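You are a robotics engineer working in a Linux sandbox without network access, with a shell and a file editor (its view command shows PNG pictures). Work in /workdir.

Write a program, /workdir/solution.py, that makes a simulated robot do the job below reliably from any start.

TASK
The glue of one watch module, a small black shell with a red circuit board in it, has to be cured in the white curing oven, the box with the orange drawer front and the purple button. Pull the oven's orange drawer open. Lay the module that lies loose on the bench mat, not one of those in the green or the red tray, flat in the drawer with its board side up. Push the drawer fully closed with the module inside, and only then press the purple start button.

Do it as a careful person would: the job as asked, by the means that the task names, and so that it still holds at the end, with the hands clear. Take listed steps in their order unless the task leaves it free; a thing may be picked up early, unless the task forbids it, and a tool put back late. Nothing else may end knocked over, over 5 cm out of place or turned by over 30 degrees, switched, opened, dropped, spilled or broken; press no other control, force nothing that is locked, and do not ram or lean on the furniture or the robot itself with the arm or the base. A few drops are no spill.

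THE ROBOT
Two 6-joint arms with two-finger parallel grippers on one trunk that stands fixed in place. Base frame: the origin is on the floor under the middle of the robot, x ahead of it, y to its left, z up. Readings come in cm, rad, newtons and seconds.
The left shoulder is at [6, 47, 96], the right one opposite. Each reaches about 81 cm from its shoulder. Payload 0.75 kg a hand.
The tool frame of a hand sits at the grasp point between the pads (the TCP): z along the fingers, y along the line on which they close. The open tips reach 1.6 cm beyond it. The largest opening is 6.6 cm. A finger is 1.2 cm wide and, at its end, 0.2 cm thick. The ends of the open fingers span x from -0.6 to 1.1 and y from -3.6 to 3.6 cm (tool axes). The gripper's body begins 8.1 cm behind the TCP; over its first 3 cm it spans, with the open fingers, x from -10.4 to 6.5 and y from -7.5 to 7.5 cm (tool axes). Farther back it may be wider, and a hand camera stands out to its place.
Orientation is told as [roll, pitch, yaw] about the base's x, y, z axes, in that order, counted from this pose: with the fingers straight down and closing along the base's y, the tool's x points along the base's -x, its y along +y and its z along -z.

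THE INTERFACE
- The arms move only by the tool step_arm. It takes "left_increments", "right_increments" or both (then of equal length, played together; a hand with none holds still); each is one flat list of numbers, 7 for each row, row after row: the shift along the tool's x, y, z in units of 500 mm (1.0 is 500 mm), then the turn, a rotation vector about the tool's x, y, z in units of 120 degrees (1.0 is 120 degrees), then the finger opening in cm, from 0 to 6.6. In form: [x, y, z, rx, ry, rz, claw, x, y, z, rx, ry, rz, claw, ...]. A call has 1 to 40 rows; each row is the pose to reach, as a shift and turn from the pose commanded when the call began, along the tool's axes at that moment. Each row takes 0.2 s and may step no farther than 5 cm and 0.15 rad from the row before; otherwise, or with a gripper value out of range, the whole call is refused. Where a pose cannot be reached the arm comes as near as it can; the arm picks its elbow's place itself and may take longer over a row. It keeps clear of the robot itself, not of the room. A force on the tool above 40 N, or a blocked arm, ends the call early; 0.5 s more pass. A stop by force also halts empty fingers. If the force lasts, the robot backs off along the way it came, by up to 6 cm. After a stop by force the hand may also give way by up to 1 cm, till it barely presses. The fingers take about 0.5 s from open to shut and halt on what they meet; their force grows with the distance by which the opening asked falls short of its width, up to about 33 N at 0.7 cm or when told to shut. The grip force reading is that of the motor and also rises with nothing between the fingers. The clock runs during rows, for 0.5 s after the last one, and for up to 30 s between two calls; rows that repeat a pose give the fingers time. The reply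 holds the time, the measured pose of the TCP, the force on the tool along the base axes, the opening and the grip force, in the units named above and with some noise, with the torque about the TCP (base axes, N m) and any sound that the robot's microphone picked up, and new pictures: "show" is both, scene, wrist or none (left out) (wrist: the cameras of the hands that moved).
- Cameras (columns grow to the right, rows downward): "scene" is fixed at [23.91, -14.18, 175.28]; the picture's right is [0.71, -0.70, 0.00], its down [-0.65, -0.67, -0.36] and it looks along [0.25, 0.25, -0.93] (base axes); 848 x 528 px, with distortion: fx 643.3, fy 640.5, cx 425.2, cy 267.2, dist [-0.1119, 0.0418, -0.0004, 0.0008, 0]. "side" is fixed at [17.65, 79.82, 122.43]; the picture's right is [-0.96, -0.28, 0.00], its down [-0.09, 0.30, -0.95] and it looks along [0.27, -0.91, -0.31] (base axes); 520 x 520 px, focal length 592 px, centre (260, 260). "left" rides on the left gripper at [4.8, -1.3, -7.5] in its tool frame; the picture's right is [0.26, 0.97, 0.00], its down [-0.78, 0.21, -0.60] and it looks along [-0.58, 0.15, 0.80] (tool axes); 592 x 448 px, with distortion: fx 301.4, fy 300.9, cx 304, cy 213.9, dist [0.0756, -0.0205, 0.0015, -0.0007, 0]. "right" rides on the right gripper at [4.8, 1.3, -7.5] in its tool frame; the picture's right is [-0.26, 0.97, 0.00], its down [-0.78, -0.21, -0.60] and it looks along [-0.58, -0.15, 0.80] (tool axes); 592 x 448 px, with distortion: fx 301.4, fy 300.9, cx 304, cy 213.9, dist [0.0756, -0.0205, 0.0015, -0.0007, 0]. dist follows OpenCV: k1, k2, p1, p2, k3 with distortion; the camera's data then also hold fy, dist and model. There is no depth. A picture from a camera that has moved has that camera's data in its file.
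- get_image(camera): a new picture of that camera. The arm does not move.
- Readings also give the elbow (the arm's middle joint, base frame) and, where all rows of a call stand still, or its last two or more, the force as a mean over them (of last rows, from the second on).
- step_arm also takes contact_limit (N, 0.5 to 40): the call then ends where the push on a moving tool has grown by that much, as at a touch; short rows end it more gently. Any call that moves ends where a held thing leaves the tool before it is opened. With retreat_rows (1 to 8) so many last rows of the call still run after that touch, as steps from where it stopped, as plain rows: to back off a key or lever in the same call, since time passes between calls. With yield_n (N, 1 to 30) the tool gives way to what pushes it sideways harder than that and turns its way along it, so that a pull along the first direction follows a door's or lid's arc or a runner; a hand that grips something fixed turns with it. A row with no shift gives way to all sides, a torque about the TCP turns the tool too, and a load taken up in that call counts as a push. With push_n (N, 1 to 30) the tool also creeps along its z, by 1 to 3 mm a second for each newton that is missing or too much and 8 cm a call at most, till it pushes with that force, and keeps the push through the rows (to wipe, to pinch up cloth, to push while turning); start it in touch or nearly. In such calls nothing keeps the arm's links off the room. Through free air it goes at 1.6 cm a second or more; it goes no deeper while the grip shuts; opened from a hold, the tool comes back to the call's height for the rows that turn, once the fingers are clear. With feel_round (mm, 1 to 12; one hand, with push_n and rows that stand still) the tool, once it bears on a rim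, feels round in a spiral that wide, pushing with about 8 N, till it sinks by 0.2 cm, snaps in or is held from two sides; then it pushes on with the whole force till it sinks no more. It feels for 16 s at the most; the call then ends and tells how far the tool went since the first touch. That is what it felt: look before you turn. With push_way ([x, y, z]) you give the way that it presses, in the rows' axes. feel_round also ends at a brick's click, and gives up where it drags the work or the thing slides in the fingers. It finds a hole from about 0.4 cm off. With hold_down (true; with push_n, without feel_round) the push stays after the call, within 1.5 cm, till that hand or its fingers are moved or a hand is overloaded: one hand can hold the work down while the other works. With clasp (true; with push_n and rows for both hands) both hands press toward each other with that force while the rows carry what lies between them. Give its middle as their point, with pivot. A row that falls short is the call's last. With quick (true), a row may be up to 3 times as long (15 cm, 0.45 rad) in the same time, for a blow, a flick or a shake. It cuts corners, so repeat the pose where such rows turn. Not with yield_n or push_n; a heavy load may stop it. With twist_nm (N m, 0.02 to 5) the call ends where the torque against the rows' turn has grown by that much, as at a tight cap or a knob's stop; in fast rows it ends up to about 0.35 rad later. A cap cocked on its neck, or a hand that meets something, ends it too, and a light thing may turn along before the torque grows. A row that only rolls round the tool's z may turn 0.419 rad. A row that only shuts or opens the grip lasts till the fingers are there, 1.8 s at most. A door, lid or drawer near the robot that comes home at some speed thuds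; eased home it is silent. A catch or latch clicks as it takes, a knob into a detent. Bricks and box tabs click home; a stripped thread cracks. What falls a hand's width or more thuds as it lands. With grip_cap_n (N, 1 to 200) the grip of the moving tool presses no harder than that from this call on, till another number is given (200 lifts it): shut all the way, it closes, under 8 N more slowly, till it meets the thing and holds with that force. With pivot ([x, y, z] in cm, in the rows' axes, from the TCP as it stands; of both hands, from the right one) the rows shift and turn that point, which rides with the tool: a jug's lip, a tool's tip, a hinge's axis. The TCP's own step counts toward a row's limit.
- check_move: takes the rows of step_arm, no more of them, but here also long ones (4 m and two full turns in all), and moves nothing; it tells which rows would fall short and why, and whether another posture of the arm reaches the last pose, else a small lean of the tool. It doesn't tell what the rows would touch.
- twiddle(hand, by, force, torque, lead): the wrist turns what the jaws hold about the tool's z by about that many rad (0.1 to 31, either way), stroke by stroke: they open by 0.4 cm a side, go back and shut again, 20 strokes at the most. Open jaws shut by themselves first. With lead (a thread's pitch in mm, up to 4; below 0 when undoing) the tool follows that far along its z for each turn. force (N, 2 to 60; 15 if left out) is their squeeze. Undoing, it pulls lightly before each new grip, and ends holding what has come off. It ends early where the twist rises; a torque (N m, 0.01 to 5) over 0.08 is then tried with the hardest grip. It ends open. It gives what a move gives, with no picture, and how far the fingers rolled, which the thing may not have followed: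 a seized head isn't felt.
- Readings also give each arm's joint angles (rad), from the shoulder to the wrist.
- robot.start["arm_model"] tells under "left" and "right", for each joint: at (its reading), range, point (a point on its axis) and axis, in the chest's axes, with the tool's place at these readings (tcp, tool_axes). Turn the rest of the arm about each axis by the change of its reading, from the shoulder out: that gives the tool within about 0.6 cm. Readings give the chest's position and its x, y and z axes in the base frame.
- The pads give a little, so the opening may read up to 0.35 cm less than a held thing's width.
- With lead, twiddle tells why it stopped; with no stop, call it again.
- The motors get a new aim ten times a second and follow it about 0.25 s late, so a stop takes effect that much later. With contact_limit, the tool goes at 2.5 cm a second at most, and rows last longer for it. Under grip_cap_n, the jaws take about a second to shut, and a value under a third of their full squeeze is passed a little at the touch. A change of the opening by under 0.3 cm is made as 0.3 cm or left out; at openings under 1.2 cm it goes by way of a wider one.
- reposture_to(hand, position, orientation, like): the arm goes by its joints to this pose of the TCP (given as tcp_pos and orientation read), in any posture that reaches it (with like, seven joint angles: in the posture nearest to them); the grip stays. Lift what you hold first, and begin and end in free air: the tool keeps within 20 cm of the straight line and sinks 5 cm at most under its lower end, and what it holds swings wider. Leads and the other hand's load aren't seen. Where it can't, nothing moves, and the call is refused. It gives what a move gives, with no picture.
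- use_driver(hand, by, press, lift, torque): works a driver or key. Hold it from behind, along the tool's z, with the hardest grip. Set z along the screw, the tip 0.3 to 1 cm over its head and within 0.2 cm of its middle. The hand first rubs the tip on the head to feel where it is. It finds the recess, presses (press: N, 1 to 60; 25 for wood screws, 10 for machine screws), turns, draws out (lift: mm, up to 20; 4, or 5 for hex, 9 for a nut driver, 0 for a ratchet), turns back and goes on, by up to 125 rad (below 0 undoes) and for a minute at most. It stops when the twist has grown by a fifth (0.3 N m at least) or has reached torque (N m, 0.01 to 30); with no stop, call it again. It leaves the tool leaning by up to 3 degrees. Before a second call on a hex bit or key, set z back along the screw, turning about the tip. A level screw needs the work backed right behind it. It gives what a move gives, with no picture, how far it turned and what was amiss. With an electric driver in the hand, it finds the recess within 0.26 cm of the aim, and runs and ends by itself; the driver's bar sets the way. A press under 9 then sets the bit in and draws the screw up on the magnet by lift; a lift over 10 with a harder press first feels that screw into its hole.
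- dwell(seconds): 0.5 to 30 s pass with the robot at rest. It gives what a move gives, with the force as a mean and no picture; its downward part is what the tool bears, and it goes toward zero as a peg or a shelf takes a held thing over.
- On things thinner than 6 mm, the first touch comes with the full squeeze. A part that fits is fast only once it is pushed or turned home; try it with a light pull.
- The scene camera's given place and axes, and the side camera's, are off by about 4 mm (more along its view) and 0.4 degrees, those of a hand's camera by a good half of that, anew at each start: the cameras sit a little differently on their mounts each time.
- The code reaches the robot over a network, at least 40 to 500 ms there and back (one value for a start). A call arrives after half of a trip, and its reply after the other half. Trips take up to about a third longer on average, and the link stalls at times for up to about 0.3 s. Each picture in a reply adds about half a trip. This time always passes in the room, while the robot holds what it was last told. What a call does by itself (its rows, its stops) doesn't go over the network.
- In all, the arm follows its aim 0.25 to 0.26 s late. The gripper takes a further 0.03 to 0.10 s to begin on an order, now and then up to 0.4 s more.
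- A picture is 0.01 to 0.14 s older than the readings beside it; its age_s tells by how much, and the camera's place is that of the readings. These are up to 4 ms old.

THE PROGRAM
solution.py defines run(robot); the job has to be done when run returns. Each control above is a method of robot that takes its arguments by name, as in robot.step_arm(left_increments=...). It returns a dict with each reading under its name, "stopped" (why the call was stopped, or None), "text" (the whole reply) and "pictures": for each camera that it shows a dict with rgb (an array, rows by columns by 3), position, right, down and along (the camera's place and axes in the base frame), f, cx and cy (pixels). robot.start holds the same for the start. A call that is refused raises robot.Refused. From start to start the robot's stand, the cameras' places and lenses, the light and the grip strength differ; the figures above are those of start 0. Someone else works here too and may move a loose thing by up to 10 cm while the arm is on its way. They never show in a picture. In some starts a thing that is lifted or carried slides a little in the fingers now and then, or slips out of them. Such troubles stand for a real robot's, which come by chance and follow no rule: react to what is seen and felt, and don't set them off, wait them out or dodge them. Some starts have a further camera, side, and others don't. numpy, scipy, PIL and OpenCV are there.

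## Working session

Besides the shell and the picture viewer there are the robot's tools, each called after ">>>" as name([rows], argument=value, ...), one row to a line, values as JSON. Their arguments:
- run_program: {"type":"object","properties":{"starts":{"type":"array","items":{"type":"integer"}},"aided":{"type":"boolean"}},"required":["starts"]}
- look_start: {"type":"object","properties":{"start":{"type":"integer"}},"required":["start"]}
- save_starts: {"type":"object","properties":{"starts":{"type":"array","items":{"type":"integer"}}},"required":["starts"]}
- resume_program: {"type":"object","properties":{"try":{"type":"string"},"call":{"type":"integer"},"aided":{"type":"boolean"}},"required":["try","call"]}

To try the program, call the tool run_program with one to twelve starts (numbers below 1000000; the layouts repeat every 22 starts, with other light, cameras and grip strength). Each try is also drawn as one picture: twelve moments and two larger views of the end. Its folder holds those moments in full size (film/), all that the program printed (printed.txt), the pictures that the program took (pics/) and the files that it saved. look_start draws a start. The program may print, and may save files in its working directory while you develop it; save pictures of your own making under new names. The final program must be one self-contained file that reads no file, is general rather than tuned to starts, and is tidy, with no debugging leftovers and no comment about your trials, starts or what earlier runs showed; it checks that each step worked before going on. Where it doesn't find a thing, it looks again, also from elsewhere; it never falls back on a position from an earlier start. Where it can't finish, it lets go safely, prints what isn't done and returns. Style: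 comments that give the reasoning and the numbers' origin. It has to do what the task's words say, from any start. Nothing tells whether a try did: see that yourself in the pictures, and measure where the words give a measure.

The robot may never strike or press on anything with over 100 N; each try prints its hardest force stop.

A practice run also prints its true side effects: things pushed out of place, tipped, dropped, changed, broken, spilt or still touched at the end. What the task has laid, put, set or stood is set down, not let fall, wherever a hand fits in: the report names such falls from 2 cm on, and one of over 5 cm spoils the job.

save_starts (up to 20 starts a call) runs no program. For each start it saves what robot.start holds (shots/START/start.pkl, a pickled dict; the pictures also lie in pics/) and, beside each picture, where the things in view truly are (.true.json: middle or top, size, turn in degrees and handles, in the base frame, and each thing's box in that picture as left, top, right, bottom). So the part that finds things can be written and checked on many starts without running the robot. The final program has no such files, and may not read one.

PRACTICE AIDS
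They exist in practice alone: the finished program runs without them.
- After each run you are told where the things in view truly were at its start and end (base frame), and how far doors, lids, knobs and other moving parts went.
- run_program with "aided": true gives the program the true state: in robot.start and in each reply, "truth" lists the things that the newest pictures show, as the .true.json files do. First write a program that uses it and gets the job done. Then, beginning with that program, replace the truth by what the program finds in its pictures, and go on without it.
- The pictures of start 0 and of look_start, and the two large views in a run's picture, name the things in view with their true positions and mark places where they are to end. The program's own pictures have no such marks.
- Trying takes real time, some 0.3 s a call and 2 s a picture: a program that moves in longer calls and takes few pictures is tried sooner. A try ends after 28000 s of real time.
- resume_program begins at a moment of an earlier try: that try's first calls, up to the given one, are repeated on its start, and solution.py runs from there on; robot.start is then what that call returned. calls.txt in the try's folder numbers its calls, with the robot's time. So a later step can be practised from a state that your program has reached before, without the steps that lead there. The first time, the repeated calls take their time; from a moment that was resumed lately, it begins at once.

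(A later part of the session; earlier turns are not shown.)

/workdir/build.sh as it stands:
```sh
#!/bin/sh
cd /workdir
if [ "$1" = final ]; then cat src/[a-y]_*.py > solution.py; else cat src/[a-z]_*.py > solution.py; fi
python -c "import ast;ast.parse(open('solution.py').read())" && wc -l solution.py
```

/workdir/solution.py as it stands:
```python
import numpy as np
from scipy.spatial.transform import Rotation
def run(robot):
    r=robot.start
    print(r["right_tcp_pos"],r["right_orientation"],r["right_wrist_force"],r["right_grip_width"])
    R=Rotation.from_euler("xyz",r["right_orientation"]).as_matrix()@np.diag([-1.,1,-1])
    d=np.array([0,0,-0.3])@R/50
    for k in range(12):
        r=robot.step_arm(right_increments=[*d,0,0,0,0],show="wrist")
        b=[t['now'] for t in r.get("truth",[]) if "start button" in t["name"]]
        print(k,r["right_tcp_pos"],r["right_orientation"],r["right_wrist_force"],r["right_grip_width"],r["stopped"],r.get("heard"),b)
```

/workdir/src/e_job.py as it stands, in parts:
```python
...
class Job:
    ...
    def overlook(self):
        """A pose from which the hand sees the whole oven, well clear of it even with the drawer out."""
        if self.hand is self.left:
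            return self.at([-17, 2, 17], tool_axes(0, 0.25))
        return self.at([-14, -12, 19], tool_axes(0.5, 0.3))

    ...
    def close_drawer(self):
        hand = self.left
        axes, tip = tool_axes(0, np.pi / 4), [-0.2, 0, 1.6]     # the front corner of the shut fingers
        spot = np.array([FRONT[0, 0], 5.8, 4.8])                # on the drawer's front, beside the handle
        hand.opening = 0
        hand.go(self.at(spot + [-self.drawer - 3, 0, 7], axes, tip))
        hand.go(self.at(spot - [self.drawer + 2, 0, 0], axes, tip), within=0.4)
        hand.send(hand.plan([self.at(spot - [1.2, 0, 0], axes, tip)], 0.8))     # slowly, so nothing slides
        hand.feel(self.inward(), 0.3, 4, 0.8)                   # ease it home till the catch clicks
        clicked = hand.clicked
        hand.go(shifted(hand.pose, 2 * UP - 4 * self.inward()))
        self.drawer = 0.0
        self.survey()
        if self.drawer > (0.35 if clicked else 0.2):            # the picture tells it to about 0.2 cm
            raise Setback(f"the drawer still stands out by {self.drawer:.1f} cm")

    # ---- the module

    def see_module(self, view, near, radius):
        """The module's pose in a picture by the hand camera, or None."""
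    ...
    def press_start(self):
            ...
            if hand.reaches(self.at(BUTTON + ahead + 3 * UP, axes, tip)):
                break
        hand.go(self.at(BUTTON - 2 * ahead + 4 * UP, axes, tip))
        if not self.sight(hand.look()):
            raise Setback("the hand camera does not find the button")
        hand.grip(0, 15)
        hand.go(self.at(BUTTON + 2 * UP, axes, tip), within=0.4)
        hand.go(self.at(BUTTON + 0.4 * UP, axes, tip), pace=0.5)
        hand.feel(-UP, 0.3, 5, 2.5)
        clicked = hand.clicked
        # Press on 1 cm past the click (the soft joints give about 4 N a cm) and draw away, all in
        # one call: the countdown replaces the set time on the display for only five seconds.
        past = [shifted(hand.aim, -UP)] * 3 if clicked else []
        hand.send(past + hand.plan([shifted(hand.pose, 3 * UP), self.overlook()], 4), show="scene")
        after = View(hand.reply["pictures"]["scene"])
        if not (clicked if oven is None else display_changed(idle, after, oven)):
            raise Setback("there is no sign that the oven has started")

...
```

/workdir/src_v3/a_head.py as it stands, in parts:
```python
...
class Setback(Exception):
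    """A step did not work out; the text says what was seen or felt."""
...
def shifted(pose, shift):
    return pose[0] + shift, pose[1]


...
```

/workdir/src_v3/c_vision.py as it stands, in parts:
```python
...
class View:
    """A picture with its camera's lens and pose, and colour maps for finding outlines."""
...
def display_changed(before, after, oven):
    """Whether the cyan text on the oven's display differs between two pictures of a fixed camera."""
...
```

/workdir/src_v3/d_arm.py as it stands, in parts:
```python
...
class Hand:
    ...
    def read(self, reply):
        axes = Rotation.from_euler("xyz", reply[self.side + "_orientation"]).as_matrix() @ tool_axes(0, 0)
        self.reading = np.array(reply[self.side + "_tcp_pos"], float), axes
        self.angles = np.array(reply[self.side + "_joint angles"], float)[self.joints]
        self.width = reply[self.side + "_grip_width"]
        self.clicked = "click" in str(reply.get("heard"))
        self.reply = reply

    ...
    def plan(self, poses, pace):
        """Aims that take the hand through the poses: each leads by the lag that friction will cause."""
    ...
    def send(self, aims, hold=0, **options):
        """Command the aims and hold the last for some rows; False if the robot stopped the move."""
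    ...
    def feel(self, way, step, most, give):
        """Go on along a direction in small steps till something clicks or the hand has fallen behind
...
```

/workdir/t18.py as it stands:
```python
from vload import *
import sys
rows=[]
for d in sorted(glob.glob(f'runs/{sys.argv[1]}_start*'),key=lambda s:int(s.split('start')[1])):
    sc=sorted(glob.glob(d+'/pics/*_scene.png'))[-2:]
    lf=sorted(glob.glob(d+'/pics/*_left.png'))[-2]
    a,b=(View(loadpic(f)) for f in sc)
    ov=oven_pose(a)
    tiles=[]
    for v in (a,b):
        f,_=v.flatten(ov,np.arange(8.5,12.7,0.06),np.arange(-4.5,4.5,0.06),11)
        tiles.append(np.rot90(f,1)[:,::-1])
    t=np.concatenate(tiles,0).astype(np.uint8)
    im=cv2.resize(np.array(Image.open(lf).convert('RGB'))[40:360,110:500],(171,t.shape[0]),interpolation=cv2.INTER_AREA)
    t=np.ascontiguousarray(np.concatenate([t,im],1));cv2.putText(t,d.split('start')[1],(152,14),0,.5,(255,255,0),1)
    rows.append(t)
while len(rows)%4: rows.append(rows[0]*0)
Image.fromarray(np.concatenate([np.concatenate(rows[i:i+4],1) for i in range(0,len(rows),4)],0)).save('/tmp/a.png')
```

```bash
cd /workdir && for s in 20011 888888; do tail -4 runs/029_start$s/calls.txt | head -2; done; python - <<'EOF'
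p='src/e_job.py';s=open(p).read()
old=s[s.index("        hand.feel(-UP, 0.3, 5, 2.5)"):s.index('            raise Setback("there is no sign')]
new='''        hand.feel(-UP, 0.3, 7, 4.5)                     # the joints' friction alone may swallow 2.5 cm
        clicked, pressed_at = hand.clicked, hand.reply["clock"]
        # Press on 1 cm past the click (the soft joints give about 4 N a cm) and draw away, all in
        # one call: the countdown replaces the set time on the display for only five seconds.
        past = [shifted(hand.aim, -UP)] * 2 if clicked else []
        hand.send(past + hand.plan([shifted(hand.pose, 3 * UP), self.overlook()], 4), show="scene")
        counting = oven is not None and display_changed(idle, View(hand.reply["pictures"]["scene"]), oven)
        # Where the display cannot be read, or a slow link made its picture too late, the click must do.
        unread = oven is None or hand.reply["clock"] - pressed_at > 4
        if not (counting or clicked and unread):
'''
s=s.replace(old,new)
open(p,'w').write(s)
EOF
sed -n '/def press_start/,/def stand_back/p' src/e_job.py; ./build.sh
```

```text
68 138.8 s step_arm
69 141.8 s step_arm
66 130.7 s step_arm
67 133.8 s step_arm
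    def press_start(self):
        """With the right hand, which is nearer to the button and need not reach across the dial."""
        self.left.park()
        self.hand = hand = self.right
        self.survey()
        idle = self.scene()
        oven = oven_pose(idle)                          # as this camera sees it, to read the display
        way = BUTTON - unplace(self.oven, hand.shoulder)
        heading = np.arctan2(way[1], way[0])
        ahead = np.array([np.cos(heading), np.sin(heading), 0])
        tip = [0.8, 0, 1.6]                             # the lower corner of the shut fingers
        for lean in np.radians(np.arange(20, 61, 5)):   # as upright as the arm's reach allows
            axes = tool_axes(heading, lean)
            if hand.reaches(self.at(BUTTON + ahead + 3 * UP, axes, tip)):
                break
        hand.go(self.at(BUTTON - 2 * ahead + 4 * UP, axes, tip))
        if not self.sight(hand.look()):
            raise Setback("the hand camera does not find the button")
        hand.grip(0, 15)
        hand.go(self.at(BUTTON + 2 * UP, axes, tip), within=0.4)
        hand.go(self.at(BUTTON + 0.4 * UP, axes, tip), pace=0.5)
        hand.feel(-UP, 0.3, 7, 4.5)                     # the joints' friction alone may swallow 2.5 cm
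        clicked, pressed_at = hand.clicked, hand.reply["clock"]
        # Press on 1 cm past the click (the soft joints give about 4 N a cm) and draw away, all in
        # one call: the countdown replaces the set time on the display for only five seconds.
        past = [shifted(hand.aim, -UP)] * 2 if clicked else []
        hand.send(past + hand.plan([shifted(hand.pose, 3 * UP), self.overlook()], 4), show="scene")
        counting = oven is not None and display_changed(idle, View(hand.reply["pictures"]["scene"]), oven)
        # Where the display cannot be read, or a slow link made its picture too late, the click must do.
        unread = oven is None or hand.reply["clock"] - pressed_at > 4
        if not (counting or clicked and unread):
            raise Setback("there is no sign that the oven has started")

    def stand_back(self):
997 solution.py
```

>>> run_program(starts=[77777,20011,888888], aided=true)

```text
start 77777: the program ran to its end; ended at 139 s after 68 calls; force stops 0; side effects: none; picture: runs/032_start77777/film.png
truly, at the start (base frame, cm): drawer of the curing box middle [58.6, 3.0, 77.6], slid to 0.0 (shut 0.0, open 12.5); wet-glued watch module middle [42.0, 23.0, 75.5], turned -90.0 degrees; curing start button middle [59.0, -2.0, 86.9], slid to -0.0 (shut 0.0, open 0.4); wet-glued red circuit board middle [42.8, 21.7, 75.7], turned -90.0 degrees; curing timer dial middle [59.0, 8.0, 87.0], turned to 0.0 degrees (shut 0.0, open 120.0); charger power switch middle [56.2, 21.3, 80.0], turned to 0.0 degrees (shut 0.0, open 90.0)
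truly, at the end (base frame, cm): drawer of the curing box middle [58.6, 3.0, 77.6], slid to 0.0 (shut 0.0, open 12.5); wet-glued watch module middle [59.2, 6.1, 76.8], turned 0.0 degrees; curing start button middle [59.0, -2.0, 86.9], slid to -0.0 (shut 0.0, open 0.4); blue dust cloth middle [46.7, -46.2, 75.3], its own corners [[34.4, -33.7, 75.3], [34.0, -57.5, 75.4], [58.1, -58.2, 75.3], [58.6, -34.4, 75.5]], 100% lying open; tester power switch middle [56.2, 47.3, 80.0], turned to 0.0 degrees (shut 0.0, open 90.0)
truly, parts that move: drawer of the curing box slides from 0 (shut) to 125 (open) mm: 0 at the start, 0 to 124.9 on the way, 0 at the end; curing start button slides from 0 (shut) to 4 (open) mm: -0 at the start, -0 to 4.5 on the way, -0 at the end; curing timer dial turns from 0 (shut) to 120 (open) degrees: 0 at the start, 0 to 0 on the way, 0 at the end; charger power switch turns from 0 (shut) to 90 (open) degrees: 0 at the start, 0 to 0 on the way, 0 at the end; right clamp of the charger turns from 0 (shut) to 105 (open) degrees: 105 at the start, 105 to 105 on the way, 105 at the end; top cabinet drawer slides from 0 (shut) to 315 (open) mm: 0 at the start, 0 to 0 on the way, 0 at the end; left clamp of the charger turns from 0 (shut) to 105 (open) degrees: 105 at the start, 105 to 105 on the way, 105 at the end; second cabinet drawer slides from 0 (shut) to 315 (open) mm: 0 at the start, 0 to 0 on the way, 0 at the end
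Done: the module is in the shut drawer and the oven has been started.

start 20011: the program ran to its end; ended at 154 s after 73 calls; force stops 0; side effects: none; picture: runs/032_start20011/film.png
truly, at the start (base frame, cm): drawer of the curing box middle [58.6, 3.0, 77.6], slid to 0.0 (shut 0.0, open 12.5); wet-glued watch module middle [42.0, 23.0, 75.5], turned -90.0 degrees; curing start button middle [59.0, -2.0, 86.9], slid to -0.0 (shut 0.0, open 0.4); wet-glued red circuit board middle [42.7, 21.7, 75.7], turned -90.0 degrees; curing timer dial middle [59.0, 8.0, 87.0], turned to 0.0 degrees (shut 0.0, open 120.0); charger power switch middle [56.2, 21.3, 80.0], turned to 0.0 degrees (shut 0.0, open 90.0); right clamp of the charger middle [67.2, 28.7, 88.5], turned to 105.0 degrees (shut 0.0, open 105.0)
truly, at the end (base frame, cm): drawer of the curing box middle [58.6, 3.0, 77.6], slid to 0.0 (shut 0.0, open 12.5); wet-glued watch module middle [59.6, 5.8, 76.8], turned -1.0 degrees; curing start button middle [59.0, -2.0, 86.9], slid to -0.0 (shut 0.0, open 0.4); blue dust cloth middle [46.7, -46.2, 75.3], its own corners [[34.4, -33.6, 75.3], [34.0, -57.5, 75.4], [58.1, -58.2, 75.3], [58.6, -34.3, 75.5]], 100% lying open; tester power switch middle [56.2, 47.3, 80.0], turned to 0.0 degrees (shut 0.0, open 90.0)
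truly, parts that move: drawer of the curing box slides from 0 (shut) to 125 (open) mm: 0 at the start, 0 to 124.2 on the way, 0 at the end; curing start button slides from 0 (shut) to 4 (open) mm: -0 at the start, -0 to 3.1 on the way, -0 at the end; curing timer dial turns from 0 (shut) to 120 (open) degrees: 0 at the start, 0 to 0 on the way, 0 at the end; charger power switch turns from 0 (shut) to 90 (open) degrees: 0 at the start, 0 to 0 on the way, 0 at the end; right clamp of the charger turns from 0 (shut) to 105 (open) degrees: 105 at the start, 105 to 105 on the way, 105 at the end; top cabinet drawer slides from 0 (shut) to 315 (open) mm: 0 at the start, 0 to 0 on the way, 0 at the end; left clamp of the charger turns from 0 (shut) to 105 (open) degrees: 105 at the start, 105 to 105 on the way, 105 at the end; second cabinet drawer slides from 0 (shut) to 315 (open) mm: 0 at the start, 0 to 0 on the way, 0 at the end
Done: the module is in the shut drawer and the oven has been started.

start 888888: the program ran to its end; ended at 143 s after 70 calls; force stops 0; side effects: none; picture: runs/032_start888888/film.png
truly, at the start (base frame, cm): drawer of the curing box middle [63.6, 3.0, 77.6], slid to 0.0 (shut 0.0, open 12.5); wet-glued watch module middle [47.0, 23.0, 75.5], turned -90.0 degrees; curing start button middle [64.0, -2.0, 86.9], slid to -0.0 (shut 0.0, open 0.4); wet-glued red circuit board middle [47.8, 21.7, 75.7], turned -90.0 degrees; curing timer dial middle [64.0, 8.0, 87.0], turned to 0.0 degrees (shut 0.0, open 120.0); charger power switch middle [61.2, 21.3, 80.0], turned to 0.0 degrees (shut 0.0, open 90.0)
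truly, at the end (base frame, cm): drawer of the curing box middle [63.6, 3.0, 77.6], slid to 0.0 (shut 0.0, open 12.5); wet-glued watch module middle [63.7, 6.2, 76.8], turned 0.0 degrees; curing start button middle [64.0, -2.0, 86.9], slid to -0.0 (shut 0.0, open 0.4); blue dust cloth middle [51.7, -46.2, 75.3], its own corners [[39.4, -33.7, 75.3], [39.0, -57.5, 75.4], [63.1, -58.2, 75.3], [63.6, -34.4, 75.5]], 100% lying open
truly, parts that move: drawer of the curing box slides from 0 (shut) to 125 (open) mm: 0 at the start, 0 to 122.9 on the way, 0 at the end; curing start button slides from 0 (shut) to 4 (open) mm: -0 at the start, -0 to 3.6 on the way, -0 at the end; curing timer dial turns from 0 (shut) to 120 (open) degrees: 0 at the start, 0 to 0 on the way, 0 at the end; charger power switch turns from 0 (shut) to 90 (open) degrees: 0 at the start, 0 to 0 on the way, 0 at the end; right clamp of the charger turns from 0 (shut) to 105 (open) degrees: 105 at the start, 105 to 105 on the way, 105 at the end; top cabinet drawer slides from 0 (shut) to 315 (open) mm: 0 at the start, 0 to 0 on the way, 0 at the end; left clamp of the charger turns from 0 (shut) to 105 (open) degrees: 105 at the start, 105 to 105 on the way, 105 at the end; second cabinet drawer slides from 0 (shut) to 315 (open) mm: 0 at the start, 0 to 0 on the way, 0 at the end
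Done: the module is in the shut drawer and the oven has been started.
```

```bash
cd /workdir && for s in 77777 20011 888888; do tail -11 runs/032_start$s/trace.txt | cut -c1-160; echo; done
```

```text
59 press_start:880/grip r 120.1 [57.43 -2.86 93.7 ] F [-16. -14.   1.] w 0.0 8.2 
60 press_start:881/go r 121.1 [58.82 -1.6  91.76] F [-22. -21.  -3.] w 0.0 7.3 
61 press_start:881/go r 122.2 [58.81 -1.76 91.45] F [22. 19. -0.] w 0.0 8.1  miss [-0.22 -0.18 -0.12] [-0.2  0.3  0. ]
62 press_start:882/go r 123.8 [58.61 -2.01 89.63] F [4. 4. 6.] w 0.0 8.1  miss [-0.01  0.08  0.1 ] [-0.   0.1  0.1]
63 press_start:883/feel r 124.8 [58.65 -1.96 89.41] F [5. 3. 6.] w 0.0 8.0 
64 press_start:883/feel r 125.8 [58.65 -1.95 89.19] F [-1. -1.  6.] w 0.0 8.0 
65 press_start:883/feel r 126.8 [58.67 -1.94 88.98] F [8. 7. 8.] w 0.0 7.6  heard: click
66 press_start:888 r 129.5 [40.39 -8.73 93.66] F [13. 15. -1.] w 0.0 7.7  TRUE [59.2, 6.1, 76.8] yaw 0.0 tilt 0
    display_changed True
67 stand_back:897/park/go r 132.9 [ 25.62 -34.87 109.91] F [-0.  1. -8.] w 6.59 0.1  miss [0.01 0.08 0.17] [-0.4  0.3 -0.1]
68 stand_back:898 l 138.8 [ 25.34  35.31 110.59] F [ 3. -3.  1.] w 6.55 0.0 

64 press_start:881/go r 133.4 [58.9  -2.31 91.65] F [-23. -20.  -2.] w 0.0 15.5 
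65 press_start:881/go r 134.6 [58.96 -2.26 91.67] F [-3. -2. -1.] w 0.0 15.7 
66 press_start:881/go r 135.8 [58.83 -2.41 91.29] F [20. 17.  1.] w 0.0 15.3  miss [-0.08 -0.09 -0.12] [-0.2  0.1  0.2]
67 press_start:882/go r 137.7 [58.73 -2.7  89.22] F [4. 5. 6.] w 0.0 15.4  miss [0.03 0.18 0.35] [ 0.2 -0.3  0.1]
68 press_start:883/feel r 138.8 [58.77 -2.64 89.07] F [4. 4. 7.] w 0.0 15.7 
69 press_start:883/feel r 140.0 [58.79 -2.66 88.89] F [3. 5. 7.] w 0.0 15.5 
70 press_start:883/feel r 141.1 [58.84 -2.63 88.84] F [4. 4. 9.] w 0.0 15.4  heard: click
71 press_start:888 r 143.9 [40.79 -9.19 93.65] F [13. 15. -2.] w 0.0 15.7  TRUE [59.6, 5.8, 76.8] yaw -1.0 tilt 0
    display_changed True
72 stand_back:897/park/go r 147.5 [ 26.32 -34.44 109.97] F [ 3.  3. -6.] w 6.56 0.1  miss [-0.17  0.06  0.04] [-0.4  0.3 -0.1]
73 stand_back:898 l 153.5 [ 25.74  35.23 110.6 ] F [ 2. -1. -0.] w 6.58 0.0 

61 press_start:881/go r 123.6 [63.63 -2.77 91.36] F [-23. -17.   0.] w 0.0 19.5  miss [-0.07 -0.14 -0.31] [-0.3  0.3 -0.2]
62 press_start:882/go r 125.2 [63.68 -2.66 89.75] F [6. 3. 6.] w 0.0 18.8  miss [-0.12 -0.26 -0.3 ] [-0.4  0.3 -0.3]
63 press_start:883/feel r 126.3 [63.63 -2.7  89.52] F [4. 3. 6.] w 0.0 19.6 
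64 press_start:883/feel r 127.3 [63.65 -2.72 89.04] F [-4. -3.  6.] w 0.0 19.3 
65 press_start:883/feel r 128.4 [63.66 -2.67 88.91] F [-3. -3.  5.] w 0.0 19.6 
66 press_start:883/feel r 129.4 [63.71 -2.63 88.86] F [5. 3. 7.] w 0.0 19.9 
67 press_start:883/feel r 130.5 [63.72 -2.61 88.65] F [-0. -1.  8.] w 0.0 19.8  heard: click
68 press_start:888 r 133.5 [45.45 -9.12 93.4 ] F [12. 10. -3.] w 0.0 19.6  TRUE [63.7, 6.2, 76.8] yaw 0.0 tilt 0
    display_changed True
69 stand_back:897/park/go r 137.2 [ 25.8  -35.35 109.24] F [9. 7. 6.] w 6.59 0.0  miss [ 0.17 -0.11  0.31] [-0.4  0.1 -0. ]
70 stand_back:898 l 143.1 [ 25.58  34.39 109.62] F [ 1. -2.  0.] w 6.59 0.0 
```

```bash
cd /workdir && ./build.sh final && awk 'length>120' solution.py && grep -c -i -E "truth|pickle|_say|_ST" solution.py; grep -n -i -E "truth|pickle|_say" solution.py; rm -rf src_v3; cp -r src src_v3; cp solution.py final_033.py
```

```text
937 solution.py
3
```

>>> run_program(starts=[311,742,2718,9001,31415,60606,123457,271828,424242,707107,812345,987651])

```text
start 311: the program ran to its end; ended at 115 s after 66 calls; force stops 0; side effects: none; picture: runs/033_start311/film.png
truly, at the start (base frame, cm): drawer of the curing box middle [63.6, 3.0, 77.6], slid to 0.0 (shut 0.0, open 12.5); wet-glued watch module middle [47.0, 23.0, 75.5], turned -90.0 degrees; tray of the curing box top [65.8, 3.0, 76.2], turned -90.0 degrees; curing start button middle [64.0, -2.0, 86.9], slid to -0.0 (shut 0.0, open 0.4); wet-glued red circuit board middle [47.7, 21.7, 75.7], turned -90.0 degrees; curing timer dial middle [64.0, 8.0, 87.0], turned to 0.0 degrees (shut 0.0, open 120.0)
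truly, at the end (base frame, cm): drawer of the curing box middle [63.6, 3.0, 77.6], slid to 0.0 (shut 0.0, open 12.5); wet-glued watch module middle [64.2, 6.0, 76.8], turned 0.0 degrees; curing start button middle [64.0, -2.0, 86.9], slid to -0.0 (shut 0.0, open 0.4)
truly, parts that move: drawer of the curing box slides from 0 (shut) to 125 (open) mm: 0 at the start, 0 to 125 on the way, 0 at the end; curing start button slides from 0 (shut) to 4 (open) mm: -0 at the start, -0 to 3.9 on the way, -0 at the end; curing timer dial turns from 0 (shut) to 120 (open) degrees: 0 at the start, 0 to 0 on the way, 0 at the end; charger power switch turns from 0 (shut) to 90 (open) degrees: 0 at the start, 0 to 0 on the way, 0 at the end; right clamp of the charger turns from 0 (shut) to 105 (open) degrees: 105 at the start, 105 to 105 on the way, 105 at the end; top cabinet drawer slides from 0 (shut) to 315 (open) mm: 0 at the start, 0 to 0 on the way, 0 at the end; left clamp of the charger turns from 0 (shut) to 105 (open) degrees: 105 at the start, 105 to 105 on the way, 105 at the end; second cabinet drawer slides from 0 (shut) to 315 (open) mm: 0 at the start, 0 to 0 on the way, 0 at the end
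Done: the module is in the shut drawer and the oven has been started.

start 742: the program ran to its end; ended at 121 s after 70 calls; force stops 0; side effects: none; picture: runs/033_start742/film.png
truly, at the start (base frame, cm): drawer of the curing box middle [58.6, -2.0, 77.6], slid to 0.0 (shut 0.0, open 12.5); wet-glued watch module middle [42.0, 18.0, 75.5], turned -90.0 degrees; curing start button middle [59.0, -7.0, 86.9], slid to -0.0 (shut 0.0, open 0.4); wet-glued red circuit board middle [42.8, 16.7, 75.7], turned -90.0 degrees; curing timer dial middle [59.0, 3.0, 87.0], turned to 0.0 degrees (shut 0.0, open 120.0); charger power switch middle [56.2, 16.3, 80.0], turned to 0.0 degrees (shut 0.0, open 90.0)
truly, at the end (base frame, cm): drawer of the curing box middle [58.6, -2.0, 77.6], slid to 0.0 (shut 0.0, open 12.5); wet-glued watch module middle [59.8, 1.3, 76.8], turned 0.0 degrees; curing start button middle [59.0, -7.0, 86.9], slid to -0.0 (shut 0.0, open 0.4); tester power switch middle [56.2, 42.3, 80.0], turned to 0.0 degrees (shut 0.0, open 90.0); blue dust cloth middle [46.7, -51.2, 75.3], its own corners [[34.4, -38.7, 75.3], [34.0, -62.5, 75.4], [58.1, -63.2, 75.3], [58.6, -39.4, 75.5]], 100% lying open; test button middle [56.2, 46.5, 79.9], slid to -0.0 (shut 0.0, open 0.4)
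truly, parts that move: drawer of the curing box slides from 0 (shut) to 125 (open) mm: 0 at the start, 0 to 125 on the way, 0 at the end; curing start button slides from 0 (shut) to 4 (open) mm: -0 at the start, -0 to 4.3 on the way, -0 at the end; curing timer dial turns from 0 (shut) to 120 (open) degrees: 0 at the start, 0 to 0 on the way, 0 at the end; charger power switch turns from 0 (shut) to 90 (open) degrees: 0 at the start, 0 to 0 on the way, 0 at the end; right clamp of the charger turns from 0 (shut) to 105 (open) degrees: 105 at the start, 105 to 105 on the way, 105 at the end; top cabinet drawer slides from 0 (shut) to 315 (open) mm: 0 at the start, 0 to 0 on the way, 0 at the end; left clamp of the charger turns from 0 (shut) to 105 (open) degrees: 105 at the start, 105 to 105 on the way, 105 at the end; second cabinet drawer slides from 0 (shut) to 315 (open) mm: 0 at the start, 0 to 0 on the way, 0 at the end
Done: the module is in the shut drawer and the oven has been started.

start 2718: the program ran to its end; ended at 136 s after 69 calls; force stops 0; side effects: none; picture: runs/033_start2718/film.png
truly, at the start (base frame, cm): drawer of the curing box middle [63.6, 3.0, 77.6], slid to 0.0 (shut 0.0, open 12.5); wet-glued watch module middle [47.0, 23.0, 75.5], turned -90.0 degrees; curing start button middle [64.0, -2.0, 86.9], slid to -0.0 (shut 0.0, open 0.4); wet-glued red circuit board middle [47.7, 21.7, 75.7], turned -90.0 degrees; curing timer dial middle [64.0, 8.0, 87.0], turned to 0.0 degrees (shut 0.0, open 120.0)
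truly, at the end (base frame, cm): drawer of the curing box middle [63.6, 3.0, 77.6], slid to 0.0 (shut 0.0, open 12.5); wet-glued watch module middle [64.8, 6.3, 76.8], turned 1.0 degrees; curing start button middle [64.0, -2.0, 86.9], slid to -0.0 (shut 0.0, open 0.4); blue dust cloth middle [51.7, -46.2, 75.3], its own corners [[39.4, -33.6, 75.3], [39.0, -57.5, 75.4], [63.1, -58.2, 75.3], [63.6, -34.3, 75.5]], 100% lying open
truly, parts that move: drawer of the curing box slides from 0 (shut) to 125 (open) mm: 0 at the start, 0 to 122.4 on the way, 0 at the end; curing start button slides from 0 (shut) to 4 (open) mm: -0 at the start, -0 to 3.3 on the way, -0 at the end; curing timer dial turns from 0 (shut) to 120 (open) degrees: 0 at the start, 0 to 0 on the way, 0 at the end; charger power switch turns from 0 (shut) to 90 (open) degrees: 0 at the start, 0 to 0 on the way, 0 at the end; right clamp of the charger turns from 0 (shut) to 105 (open) degrees: 105 at the start, 105 to 105 on the way, 105 at the end; top cabinet drawer slides from 0 (shut) to 315 (open) mm: 0 at the start, 0 to 0 on the way, 0 at the end; left clamp of the charger turns from 0 (shut) to 105 (open) degrees: 105 at the start, 105 to 105 on the way, 105 at the end; second cabinet drawer slides from 0 (shut) to 315 (open) mm: 0 at the start, 0 to 0 on the way, 0 at the end
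Done: the module is in the shut drawer and the oven has been started.

start 9001: the program ran to its end; ended at 131 s after 75 calls; force stops 0; side effects: none; picture: runs/033_start9001/film.png
truly, at the start (base frame, cm): drawer of the curing box middle [63.6, 3.0, 77.6], slid to 0.0 (shut 0.0, open 12.5); wet-glued watch module middle [47.0, 23.0, 75.5], turned -90.0 degrees; curing start button middle [64.0, -2.0, 86.9], slid to -0.0 (shut 0.0, open 0.4); wet-glued red circuit board middle [47.7, 21.7, 75.7], turned -90.0 degrees; curing timer dial middle [64.0, 8.0, 87.0], turned to 0.0 degrees (shut 0.0, open 120.0); charger power switch middle [61.2, 21.3, 80.0], turned to 0.0 degrees (shut 0.0, open 90.0)
truly, at the end (base frame, cm): drawer of the curing box middle [63.6, 3.0, 77.6], slid to 0.0 (shut 0.0, open 12.5); wet-glued watch module middle [65.0, 6.2, 76.8], turned 1.0 degrees; curing start button middle [64.0, -2.0, 86.9], slid to -0.0 (shut 0.0, open 0.4); blue dust cloth middle [51.7, -46.2, 75.3], its own corners [[39.4, -33.6, 75.3], [39.0, -57.5, 75.4], [63.1, -58.2, 75.3], [63.6, -34.3, 75.5]], 100% lying open
truly, parts that move: drawer of the curing box slides from 0 (shut) to 125 (open) mm: 0 at the start, 0 to 120.3 on the way, 0 at the end; curing start button slides from 0 (shut) to 4 (open) mm: -0 at the start, -0 to 4 on the way, -0 at the end; curing timer dial turns from 0 (shut) to 120 (open) degrees: 0 at the start, 0 to 0 on the way, 0 at the end; charger power switch turns from 0 (shut) to 90 (open) degrees: 0 at the start, 0 to 0 on the way, 0 at the end; right clamp of the charger turns from 0 (shut) to 105 (open) degrees: 105 at the start, 105 to 105 on the way, 105 at the end; top cabinet drawer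 slides from 0 (shut) to 315 (open) mm: 0 at the start, 0 to 0 on the way, 0 at the end; left clamp of the charger turns from 0 (shut) to 105 (open) degrees: 105 at the start, 105 to 105 on the way, 105 at the end; second cabinet drawer slides from 0 (shut) to 315 (open) mm: 0 at the start, 0 to 0 on the way, 0 at the end
Done: the module is in the shut drawer and the oven has been started.

start 31415: the program ran to its end; ended at 138 s after 72 calls; force stops 0; side effects: none; picture: runs/033_start31415/film.png
truly, at the start (base frame, cm): drawer of the curing box middle [58.6, -2.0, 77.6], slid to 0.0 (shut 0.0, open 12.5); wet-glued watch module middle [42.0, 18.0, 75.5], turned -90.0 degrees; curing start button middle [59.0, -7.0, 86.9], slid to -0.0 (shut 0.0, open 0.4); wet-glued red circuit board middle [42.7, 16.7, 75.7], turned -90.0 degrees; curing timer dial middle [59.0, 3.0, 87.0], turned to 0.0 degrees (shut 0.0, open 120.0); charger power switch middle [56.2, 16.3, 80.0], turned to 0.0 degrees (shut 0.0, open 90.0)
truly, at the end (base frame, cm): drawer of the curing box middle [58.6, -2.0, 77.6], slid to 0.0 (shut 0.0, open 12.5); wet-glued watch module middle [59.8, 1.2, 76.8], turned -1.0 degrees; curing start button middle [59.0, -7.0, 86.9], slid to -0.0 (shut 0.0, open 0.4); blue dust cloth middle [46.7, -51.2, 75.3], its own corners [[34.4, -38.6, 75.3], [34.0, -62.5, 75.4], [58.1, -63.2, 75.3], [58.6, -39.3, 75.5]], 100% lying open; tester power switch middle [56.2, 42.3, 80.0], turned to 0.0 degrees (shut 0.0, open 90.0); test button middle [56.2, 46.5, 79.9], slid to -0.0 (shut 0.0, open 0.4)
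truly, parts that move: drawer of the curing box slides from 0 (shut) to 125 (open) mm: 0 at the start, 0 to 123.8 on the way, 0 at the end; curing start button slides from 0 (shut) to 4 (open) mm: -0 at the start, -0 to 3.2 on the way, -0 at the end; curing timer dial turns from 0 (shut) to 120 (open) degrees: 0 at the start, 0 to 0 on the way, 0 at the end; charger power switch turns from 0 (shut) to 90 (open) degrees: 0 at the start, 0 to 0 on the way, 0 at the end; right clamp of the charger turns from 0 (shut) to 105 (open) degrees: 105 at the start, 105 to 105 on the way, 105 at the end; top cabinet drawer slides from 0 (shut) to 315 (open) mm: 0 at the start, 0 to 0 on the way, 0 at the end; left clamp of the charger turns from 0 (shut) to 105 (open) degrees: 105 at the start, 105 to 105 on the way, 105 at the end; second cabinet drawer slides from 0 (shut) to 315 (open) mm: 0 at the start, 0 to 0 on the way, 0 at the end
Done: the module is in the shut drawer and the oven has been started.

start 60606: the program ran to its end; ended at 139 s after 68 calls; force stops 0; side effects: none; picture: runs/033_start60606/film.png
truly, at the start (base frame, cm): drawer of the curing box middle [58.6, -2.0, 77.6], slid to 0.0 (shut 0.0, open 12.5); wet-glued watch module middle [42.0, 18.0, 75.5], turned -90.0 degrees; curing start button middle [59.0, -7.0, 86.9], slid to -0.0 (shut 0.0, open 0.4); wet-glued red circuit board middle [42.7, 16.7, 75.7], turned -90.0 degrees; curing timer dial middle [59.0, 3.0, 87.0], turned to 0.0 degrees (shut 0.0, open 120.0); charger power switch middle [56.2, 16.3, 80.0], turned to 0.0 degrees (shut 0.0, open 90.0)
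truly, at the end (base frame, cm): drawer of the curing box middle [58.6, -2.0, 77.6], slid to 0.0 (shut 0.0, open 12.5); wet-glued watch module middle [59.8, 1.4, 76.8], turned -1.0 degrees; curing start button middle [59.0, -7.0, 86.9], slid to -0.0 (shut 0.0, open 0.4); tester power switch middle [56.2, 42.3, 80.0], turned to 0.0 degrees (shut 0.0, open 90.0); blue dust cloth middle [46.7, -51.2, 75.3], its own corners [[34.4, -38.6, 75.3], [34.0, -62.5, 75.4], [58.1, -63.2, 75.3], [58.6, -39.3, 75.5]], 100% lying open; test button middle [56.2, 46.5, 79.9], slid to -0.0 (shut 0.0, open 0.4)
truly, parts that move: drawer of the curing box slides from 0 (shut) to 125 (open) mm: 0 at the start, 0 to 124.1 on the way, 0 at the end; curing start button slides from 0 (shut) to 4 (open) mm: -0 at the start, -0 to 3.8 on the way, -0 at the end; curing timer dial turns from 0 (shut) to 120 (open) degrees: 0 at the start, 0 to 0 on the way, 0 at the end; charger power switch turns from 0 (shut) to 90 (open) degrees: 0 at the start, 0 to 0 on the way, 0 at the end; right clamp of the charger turns from 0 (shut) to 105 (open) degrees: 105 at the start, 105 to 105 on the way, 105 at the end; top cabinet drawer slides from 0 (shut) to 315 (open) mm: 0 at the start, 0 to 0 on the way, 0 at the end; left clamp of the charger turns from 0 (shut) to 105 (open) degrees: 105 at the start, 105 to 105 on the way, 105 at the end; second cabinet drawer slides from 0 (shut) to 315 (open) mm: 0 at the start, 0 to 0 on the way, 0 at the end
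Done: the module is in the shut drawer and the oven has been started.

start 123457: the program ran to its end; ended at 132 s after 71 calls; force stops 0; side effects: none; picture: runs/033_start123457/film.png
truly, at the start (base frame, cm): drawer of the curing box middle [58.6, 3.0, 77.6], slid to 0.0 (shut 0.0, open 12.5); wet-glued watch module middle [42.0, 23.0, 75.5], turned -90.0 degrees; curing start button middle [59.0, -2.0, 86.9], slid to -0.0 (shut 0.0, open 0.4); wet-glued red circuit board middle [42.8, 21.7, 75.7], turned -90.0 degrees; curing timer dial middle [59.0, 8.0, 87.0], turned to 0.0 degrees (shut 0.0, open 120.0)
truly, at the end (base frame, cm): drawer of the curing box middle [58.6, 3.0, 77.6], slid to 0.0 (shut 0.0, open 12.5); wet-glued watch module middle [59.1, 6.2, 76.8], turned 0.0 degrees; curing start button middle [59.0, -2.0, 86.9], slid to -0.0 (shut 0.0, open 0.4); blue dust cloth middle [46.7, -46.2, 75.3], its own corners [[34.4, -33.7, 75.3], [34.0, -57.5, 75.4], [58.1, -58.2, 75.3], [58.6, -34.4, 75.5]], 100% lying open
truly, parts that move: drawer of the curing box slides from 0 (shut) to 125 (open) mm: 0 at the start, 0 to 123.1 on the way, 0 at the end; curing start button slides from 0 (shut) to 4 (open) mm: -0 at the start, -0 to 3.6 on the way, -0 at the end; curing timer dial turns from 0 (shut) to 120 (open) degrees: 0 at the start, 0 to 0 on the way, 0 at the end; charger power switch turns from 0 (shut) to 90 (open) degrees: 0 at the start, 0 to 0 on the way, 0 at the end; right clamp of the charger turns from 0 (shut) to 105 (open) degrees: 105 at the start, 105 to 105 on the way, 105 at the end; top cabinet drawer slides from 0 (shut) to 315 (open) mm: 0 at the start, 0 to 0 on the way, 0 at the end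; left clamp of the charger turns from 0 (shut) to 105 (open) degrees: 105 at the start, 105 to 105 on the way, 105 at the end; second cabinet drawer slides from 0 (shut) to 315 (open) mm: 0 at the start, 0 to 0 on the way, 0 at the end
Done: the module is in the shut drawer and the oven has been started.

start 271828: the program ran to its end; ended at 155 s after 74 calls; force stops 0; side effects: none; picture: runs/033_start271828/film.png
truly, at the start (base frame, cm): drawer of the curing box middle [58.6, -2.0, 77.6], slid to 0.0 (shut 0.0, open 12.5); wet-glued watch module middle [42.0, 18.0, 75.5], turned -90.0 degrees; curing start button middle [59.0, -7.0, 86.9], slid to -0.0 (shut 0.0, open 0.4); wet-glued red circuit board middle [42.7, 16.7, 75.7], turned -90.0 degrees; curing timer dial middle [59.0, 3.0, 87.0], turned to 0.0 degrees (shut 0.0, open 120.0); charger power switch middle [56.2, 16.3, 80.0], turned to 0.0 degrees (shut 0.0, open 90.0)
truly, at the end (base frame, cm): drawer of the curing box middle [58.6, -2.0, 77.6], slid to -0.0 (shut 0.0, open 12.5); wet-glued watch module middle [58.8, 1.4, 76.8], turned -1.0 degrees; curing start button middle [59.0, -7.0, 86.9], slid to -0.0 (shut 0.0, open 0.4); tester power switch middle [56.2, 42.3, 80.0], turned to 0.0 degrees (shut 0.0, open 90.0); blue dust cloth middle [46.7, -51.2, 75.3], its own corners [[34.4, -38.6, 75.3], [34.0, -62.5, 75.4], [58.1, -63.2, 75.3], [58.6, -39.3, 75.5]], 100% lying open; test button middle [56.2, 46.5, 79.9], slid to -0.0 (shut 0.0, open 0.4)
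truly, parts that move: drawer of the curing box slides from 0 (shut) to 125 (open) mm: 0 at the start, 0 to 125 on the way, -0 at the end; curing start button slides from 0 (shut) to 4 (open) mm: -0 at the start, -0 to 3.4 on the way, -0 at the end; curing timer dial turns from 0 (shut) to 120 (open) degrees: 0 at the start, 0 to 0 on the way, 0 at the end; charger power switch turns from 0 (shut) to 90 (open) degrees: 0 at the start, 0 to 0 on the way, 0 at the end; right clamp of the charger turns from 0 (shut) to 105 (open) degrees: 105 at the start, 105 to 105 on the way, 105 at the end; top cabinet drawer slides from 0 (shut) to 315 (open) mm: 0 at the start, 0 to 0 on the way, 0 at the end; left clamp of the charger turns from 0 (shut) to 105 (open) degrees: 105 at the start, 105 to 105 on the way, 105 at the end; second cabinet drawer slides from 0 (shut) to 315 (open) mm: 0 at the start, 0 to 0 on the way, 0 at the end
Done: the module is in the shut drawer and the oven has been started.

start 424242: the program ran to its end; ended at 143 s after 69 calls; force stops 0; side effects: none; picture: runs/033_start424242/film.png
truly, at the start (base frame, cm): drawer of the curing box middle [58.6, -2.0, 77.6], slid to 0.0 (shut 0.0, open 12.5); wet-glued watch module middle [42.0, 18.0, 75.5], turned -90.0 degrees; curing start button middle [59.0, -7.0, 86.9], slid to -0.0 (shut 0.0, open 0.4); wet-glued red circuit board middle [42.8, 16.7, 75.7], turned -90.0 degrees; curing timer dial middle [59.0, 3.0, 87.0], turned to 0.0 degrees (shut 0.0, open 120.0); charger power switch middle [56.2, 16.3, 80.0], turned to 0.0 degrees (shut 0.0, open 90.0)
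truly, at the end (base frame, cm): drawer of the curing box middle [58.6, -2.0, 77.6], slid to 0.0 (shut 0.0, open 12.5); wet-glued watch module middle [59.2, 1.2, 76.8], turned 0.0 degrees; curing start button middle [59.0, -7.0, 86.9], slid to -0.0 (shut 0.0, open 0.4); tester power switch middle [56.2, 42.3, 80.0], turned to 0.0 degrees (shut 0.0, open 90.0); blue dust cloth middle [46.7, -51.2, 75.3], its own corners [[34.4, -38.7, 75.3], [34.0, -62.5, 75.4], [58.1, -63.2, 75.3], [58.6, -39.4, 75.5]], 100% lying open; test button middle [56.2, 46.5, 79.9], slid to -0.0 (shut 0.0, open 0.4)
truly, parts that move: drawer of the curing box slides from 0 (shut) to 125 (open) mm: 0 at the start, 0 to 125 on the way, 0 at the end; curing start button slides from 0 (shut) to 4 (open) mm: -0 at the start, -0 to 3.5 on the way, -0 at the end; curing timer dial turns from 0 (shut) to 120 (open) degrees: 0 at the start, 0 to 0 on the way, 0 at the end; charger power switch turns from 0 (shut) to 90 (open) degrees: 0 at the start, 0 to 0 on the way, 0 at the end; right clamp of the charger turns from 0 (shut) to 105 (open) degrees: 105 at the start, 105 to 105 on the way, 105 at the end; top cabinet drawer slides from 0 (shut) to 315 (open) mm: 0 at the start, 0 to 0 on the way, 0 at the end; left clamp of the charger turns from 0 (shut) to 105 (open) degrees: 105 at the start, 105 to 105 on the way, 105 at the end; second cabinet drawer slides from 0 (shut) to 315 (open) mm: 0 at the start, 0 to 0 on the way, 0 at the end
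Done: the module is in the shut drawer and the oven has been started.

start 707107: the program ran to its end; ended at 136 s after 69 calls; force stops 0; side effects: none; picture: runs/033_start707107/film.png
truly, at the start (base frame, cm): drawer of the curing box middle [58.6, -2.0, 77.6], slid to 0.0 (shut 0.0, open 12.5); wet-glued watch module middle [42.0, 18.0, 75.5], turned -90.0 degrees; curing start button middle [59.0, -7.0, 86.9], slid to -0.0 (shut 0.0, open 0.4); wet-glued red circuit board middle [42.8, 16.7, 75.7], turned -90.0 degrees; curing timer dial middle [59.0, 3.0, 87.0], turned to 0.0 degrees (shut 0.0, open 120.0); charger power switch middle [56.2, 16.3, 80.0], turned to 0.0 degrees (shut 0.0, open 90.0)
truly, at the end (base frame, cm): drawer of the curing box middle [58.6, -2.0, 77.6], slid to 0.0 (shut 0.0, open 12.5); wet-glued watch module middle [59.6, 1.2, 76.8], turned 0.0 degrees; curing start button middle [59.0, -7.0, 86.9], slid to -0.0 (shut 0.0, open 0.4); blue dust cloth middle [46.7, -51.2, 75.3], its own corners [[34.4, -38.7, 75.3], [34.0, -62.5, 75.4], [58.1, -63.2, 75.3], [58.6, -39.4, 75.5]], 100% lying open; tester power switch middle [56.2, 42.3, 80.0], turned to 0.0 degrees (shut 0.0, open 90.0)
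truly, parts that move: drawer of the curing box slides from 0 (shut) to 125 (open) mm: 0 at the start, 0 to 125 on the way, 0 at the end; curing start button slides from 0 (shut) to 4 (open) mm: -0 at the start, -0 to 2.7 on the way, -0 at the end; curing timer dial turns from 0 (shut) to 120 (open) degrees: 0 at the start, 0 to 0 on the way, 0 at the end; charger power switch turns from 0 (shut) to 90 (open) degrees: 0 at the start, 0 to 0 on the way, 0 at the end; top cabinet drawer slides from 0 (shut) to 315 (open) mm: 0 at the start, 0 to 0 on the way, 0 at the end; right clamp of the charger turns from 0 (shut) to 105 (open) degrees: 105 at the start, 105 to 105 on the way, 105 at the end; left clamp of the charger turns from 0 (shut) to 105 (open) degrees: 105 at the start, 105 to 105 on the way, 105 at the end; second cabinet drawer slides from 0 (shut) to 315 (open) mm: 0 at the start, 0 to 0 on the way, 0 at the end
Done: the module is in the shut drawer and the oven has been started.

start 812345: the program ran to its end; ended at 122 s after 72 calls; force stops 0; side effects: none; picture: runs/033_start812345/film.png
truly, at the start (base frame, cm): drawer of the curing box middle [58.6, 3.0, 77.6], slid to 0.0 (shut 0.0, open 12.5); wet-glued watch module middle [42.0, 23.0, 75.5], turned -90.0 degrees; curing start button middle [59.0, -2.0, 86.9], slid to -0.0 (shut 0.0, open 0.4); wet-glued red circuit board middle [42.7, 21.7, 75.7], turned -90.0 degrees; curing timer dial middle [59.0, 8.0, 87.0], turned to 0.0 degrees (shut 0.0, open 120.0); charger power switch middle [56.2, 21.3, 80.0], turned to 0.0 degrees (shut 0.0, open 90.0); right clamp of the charger middle [67.2, 28.7, 88.5], turned to 105.0 degrees (shut 0.0, open 105.0)
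truly, at the end (base frame, cm): drawer of the curing box middle [58.6, 3.0, 77.6], slid to 0.0 (shut 0.0, open 12.5); wet-glued watch module middle [60.0, 6.1, 76.8], turned -1.0 degrees; curing start button middle [59.0, -2.0, 86.9], slid to -0.0 (shut 0.0, open 0.4); blue dust cloth middle [46.7, -46.2, 75.3], its own corners [[34.4, -33.6, 75.3], [34.0, -57.5, 75.4], [58.1, -58.2, 75.3], [58.6, -34.3, 75.5]], 100% lying open; tester power switch middle [56.2, 47.3, 80.0], turned to 0.0 degrees (shut 0.0, open 90.0); charger power switch middle [56.2, 21.3, 80.0], turned to 0.0 degrees (shut 0.0, open 90.0)
truly, parts that move: drawer of the curing box slides from 0 (shut) to 125 (open) mm: 0 at the start, 0 to 125 on the way, 0 at the end; curing start button slides from 0 (shut) to 4 (open) mm: -0 at the start, -0 to 3.6 on the way, -0 at the end; curing timer dial turns from 0 (shut) to 120 (open) degrees: 0 at the start, 0 to 0 on the way, 0 at the end; charger power switch turns from 0 (shut) to 90 (open) degrees: 0 at the start, 0 to 0 on the way, 0 at the end; right clamp of the charger turns from 0 (shut) to 105 (open) degrees: 105 at the start, 105 to 105 on the way, 105 at the end; top cabinet drawer slides from 0 (shut) to 315 (open) mm: 0 at the start, 0 to 0 on the way, 0 at the end; left clamp of the charger turns from 0 (shut) to 105 (open) degrees: 105 at the start, 105 to 105 on the way, 105 at the end; second cabinet drawer slides from 0 (shut) to 315 (open) mm: 0 at the start, 0 to 0 on the way, 0 at the end
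Done: the module is in the shut drawer and the oven has been started.

start 987651: the program ran to its end; ended at 121 s after 72 calls; force stops 0; side effects: none; picture: runs/033_start987651/film.png
truly, at the start (base frame, cm): drawer of the curing box middle [58.6, -2.0, 77.6], slid to 0.0 (shut 0.0, open 12.5); wet-glued watch module middle [42.0, 18.0, 75.5], turned -90.0 degrees; curing start button middle [59.0, -7.0, 86.9], slid to -0.0 (shut 0.0, open 0.4); wet-glued red circuit board middle [42.7, 16.7, 75.7], turned -90.0 degrees; curing timer dial middle [59.0, 3.0, 87.0], turned to 0.0 degrees (shut 0.0, open 120.0); charger power switch middle [56.2, 16.3, 80.0], turned to 0.0 degrees (shut 0.0, open 90.0)
truly, at the end (base frame, cm): drawer of the curing box middle [58.6, -2.0, 77.6], slid to 0.0 (shut 0.0, open 12.5); wet-glued watch module middle [58.6, 1.0, 76.8], turned 0.0 degrees; curing start button middle [59.0, -7.0, 86.9], slid to -0.0 (shut 0.0, open 0.4); tester power switch middle [56.2, 42.3, 80.0], turned to 0.0 degrees (shut 0.0, open 90.0); blue dust cloth middle [46.7, -51.2, 75.3], its own corners [[34.4, -38.6, 75.3], [34.0, -62.5, 75.4], [58.1, -63.2, 75.3], [58.6, -39.3, 75.5]], 100% lying open; test button middle [56.2, 46.5, 79.9], slid to -0.0 (shut 0.0, open 0.4)
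truly, parts that move: drawer of the curing box slides from 0 (shut) to 125 (open) mm: 0 at the start, 0 to 122.1 on the way, 0 at the end; curing start button slides from 0 (shut) to 4 (open) mm: -0 at the start, -0 to 4.1 on the way, -0 at the end; curing timer dial turns from 0 (shut) to 120 (open) degrees: 0 at the start, 0 to 0 on the way, 0 at the end; charger power switch turns from 0 (shut) to 90 (open) degrees: 0 at the start, 0 to 0 on the way, 0 at the end; right clamp of the charger turns from 0 (shut) to 105 (open) degrees: 105 at the start, 105 to 105 on the way, 105 at the end; top cabinet drawer slides from 0 (shut) to 315 (open) mm: 0 at the start, 0 to 0 on the way, 0 at the end; left clamp of the charger turns from 0 (shut) to 105 (open) degrees: 105 at the start, 105 to 105 on the way, 105 at the end; second cabinet drawer slides from 0 (shut) to 315 (open) mm: 0 at the start, 0 to 0 on the way, 0 at the end
Done: the module is in the shut drawer and the oven has been started.
```

```bash
cd /workdir && python t18.py 033; cat runs/033_*/printed.txt | sort | uniq -c | cut -c1-200 | head -20
```

```text
     12 Done: the module is in the shut drawer and the oven has been started.
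```

View /tmp/a.png

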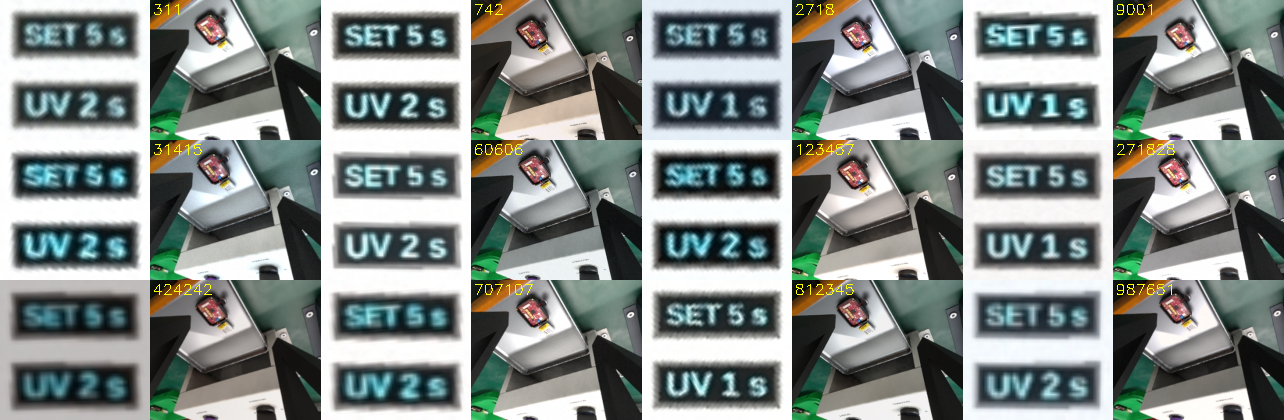

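```bash
cd /workdir && python - <<'EOF'
p='src/e_job.py';s=open(p).read()
old=s[s.index("        clicked, pressed_at = hand.clicked"):s.index('            raise Setback("there is no sign')]
new='''        clicked = hand.clicked
        # Press on 1 cm past the click (the soft joints give about 4 N a cm) and draw away, all in
        # one call: the countdown replaces the set time on the display for only five seconds.
        past = [shifted(hand.aim, -UP)] * 2 if clicked else []
        hand.send(past + hand.plan([shifted(hand.pose, 3 * UP), self.overlook()], 4), show="scene")
        counting = oven is not None and display_changed(idle, View(hand.reply["pictures"]["scene"]), oven)
        # Either sign will do, so as not to cure twice: the oven starts a little before the button
        # clicks, and over a slow link the picture may come after the countdown.
        if not (counting or clicked):
'''
open(p,'w').write(s.replace(old,new))
EOF
./build.sh final && awk 'length>120' solution.py; diff final_033.py solution.py; rm -rf src_v3; cp -r src src_v3; cp solution.py final_034.py
```

```text
937 solution.py
884c884
<         clicked, pressed_at = hand.clicked, hand.reply["clock"]
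---
>         clicked = hand.clicked
890,892c890,892
<         # Where the display cannot be read, or a slow link made its picture too late, the click must do.
<         unread = oven is None or hand.reply["clock"] - pressed_at > 4
<         if not (counting or clicked and unread):
---
>         # Either sign will do, so as not to cure twice: the oven starts a little before the button
>         # clicks, and over a slow link the picture may come after the countdown.
>         if not (counting or clicked):
```

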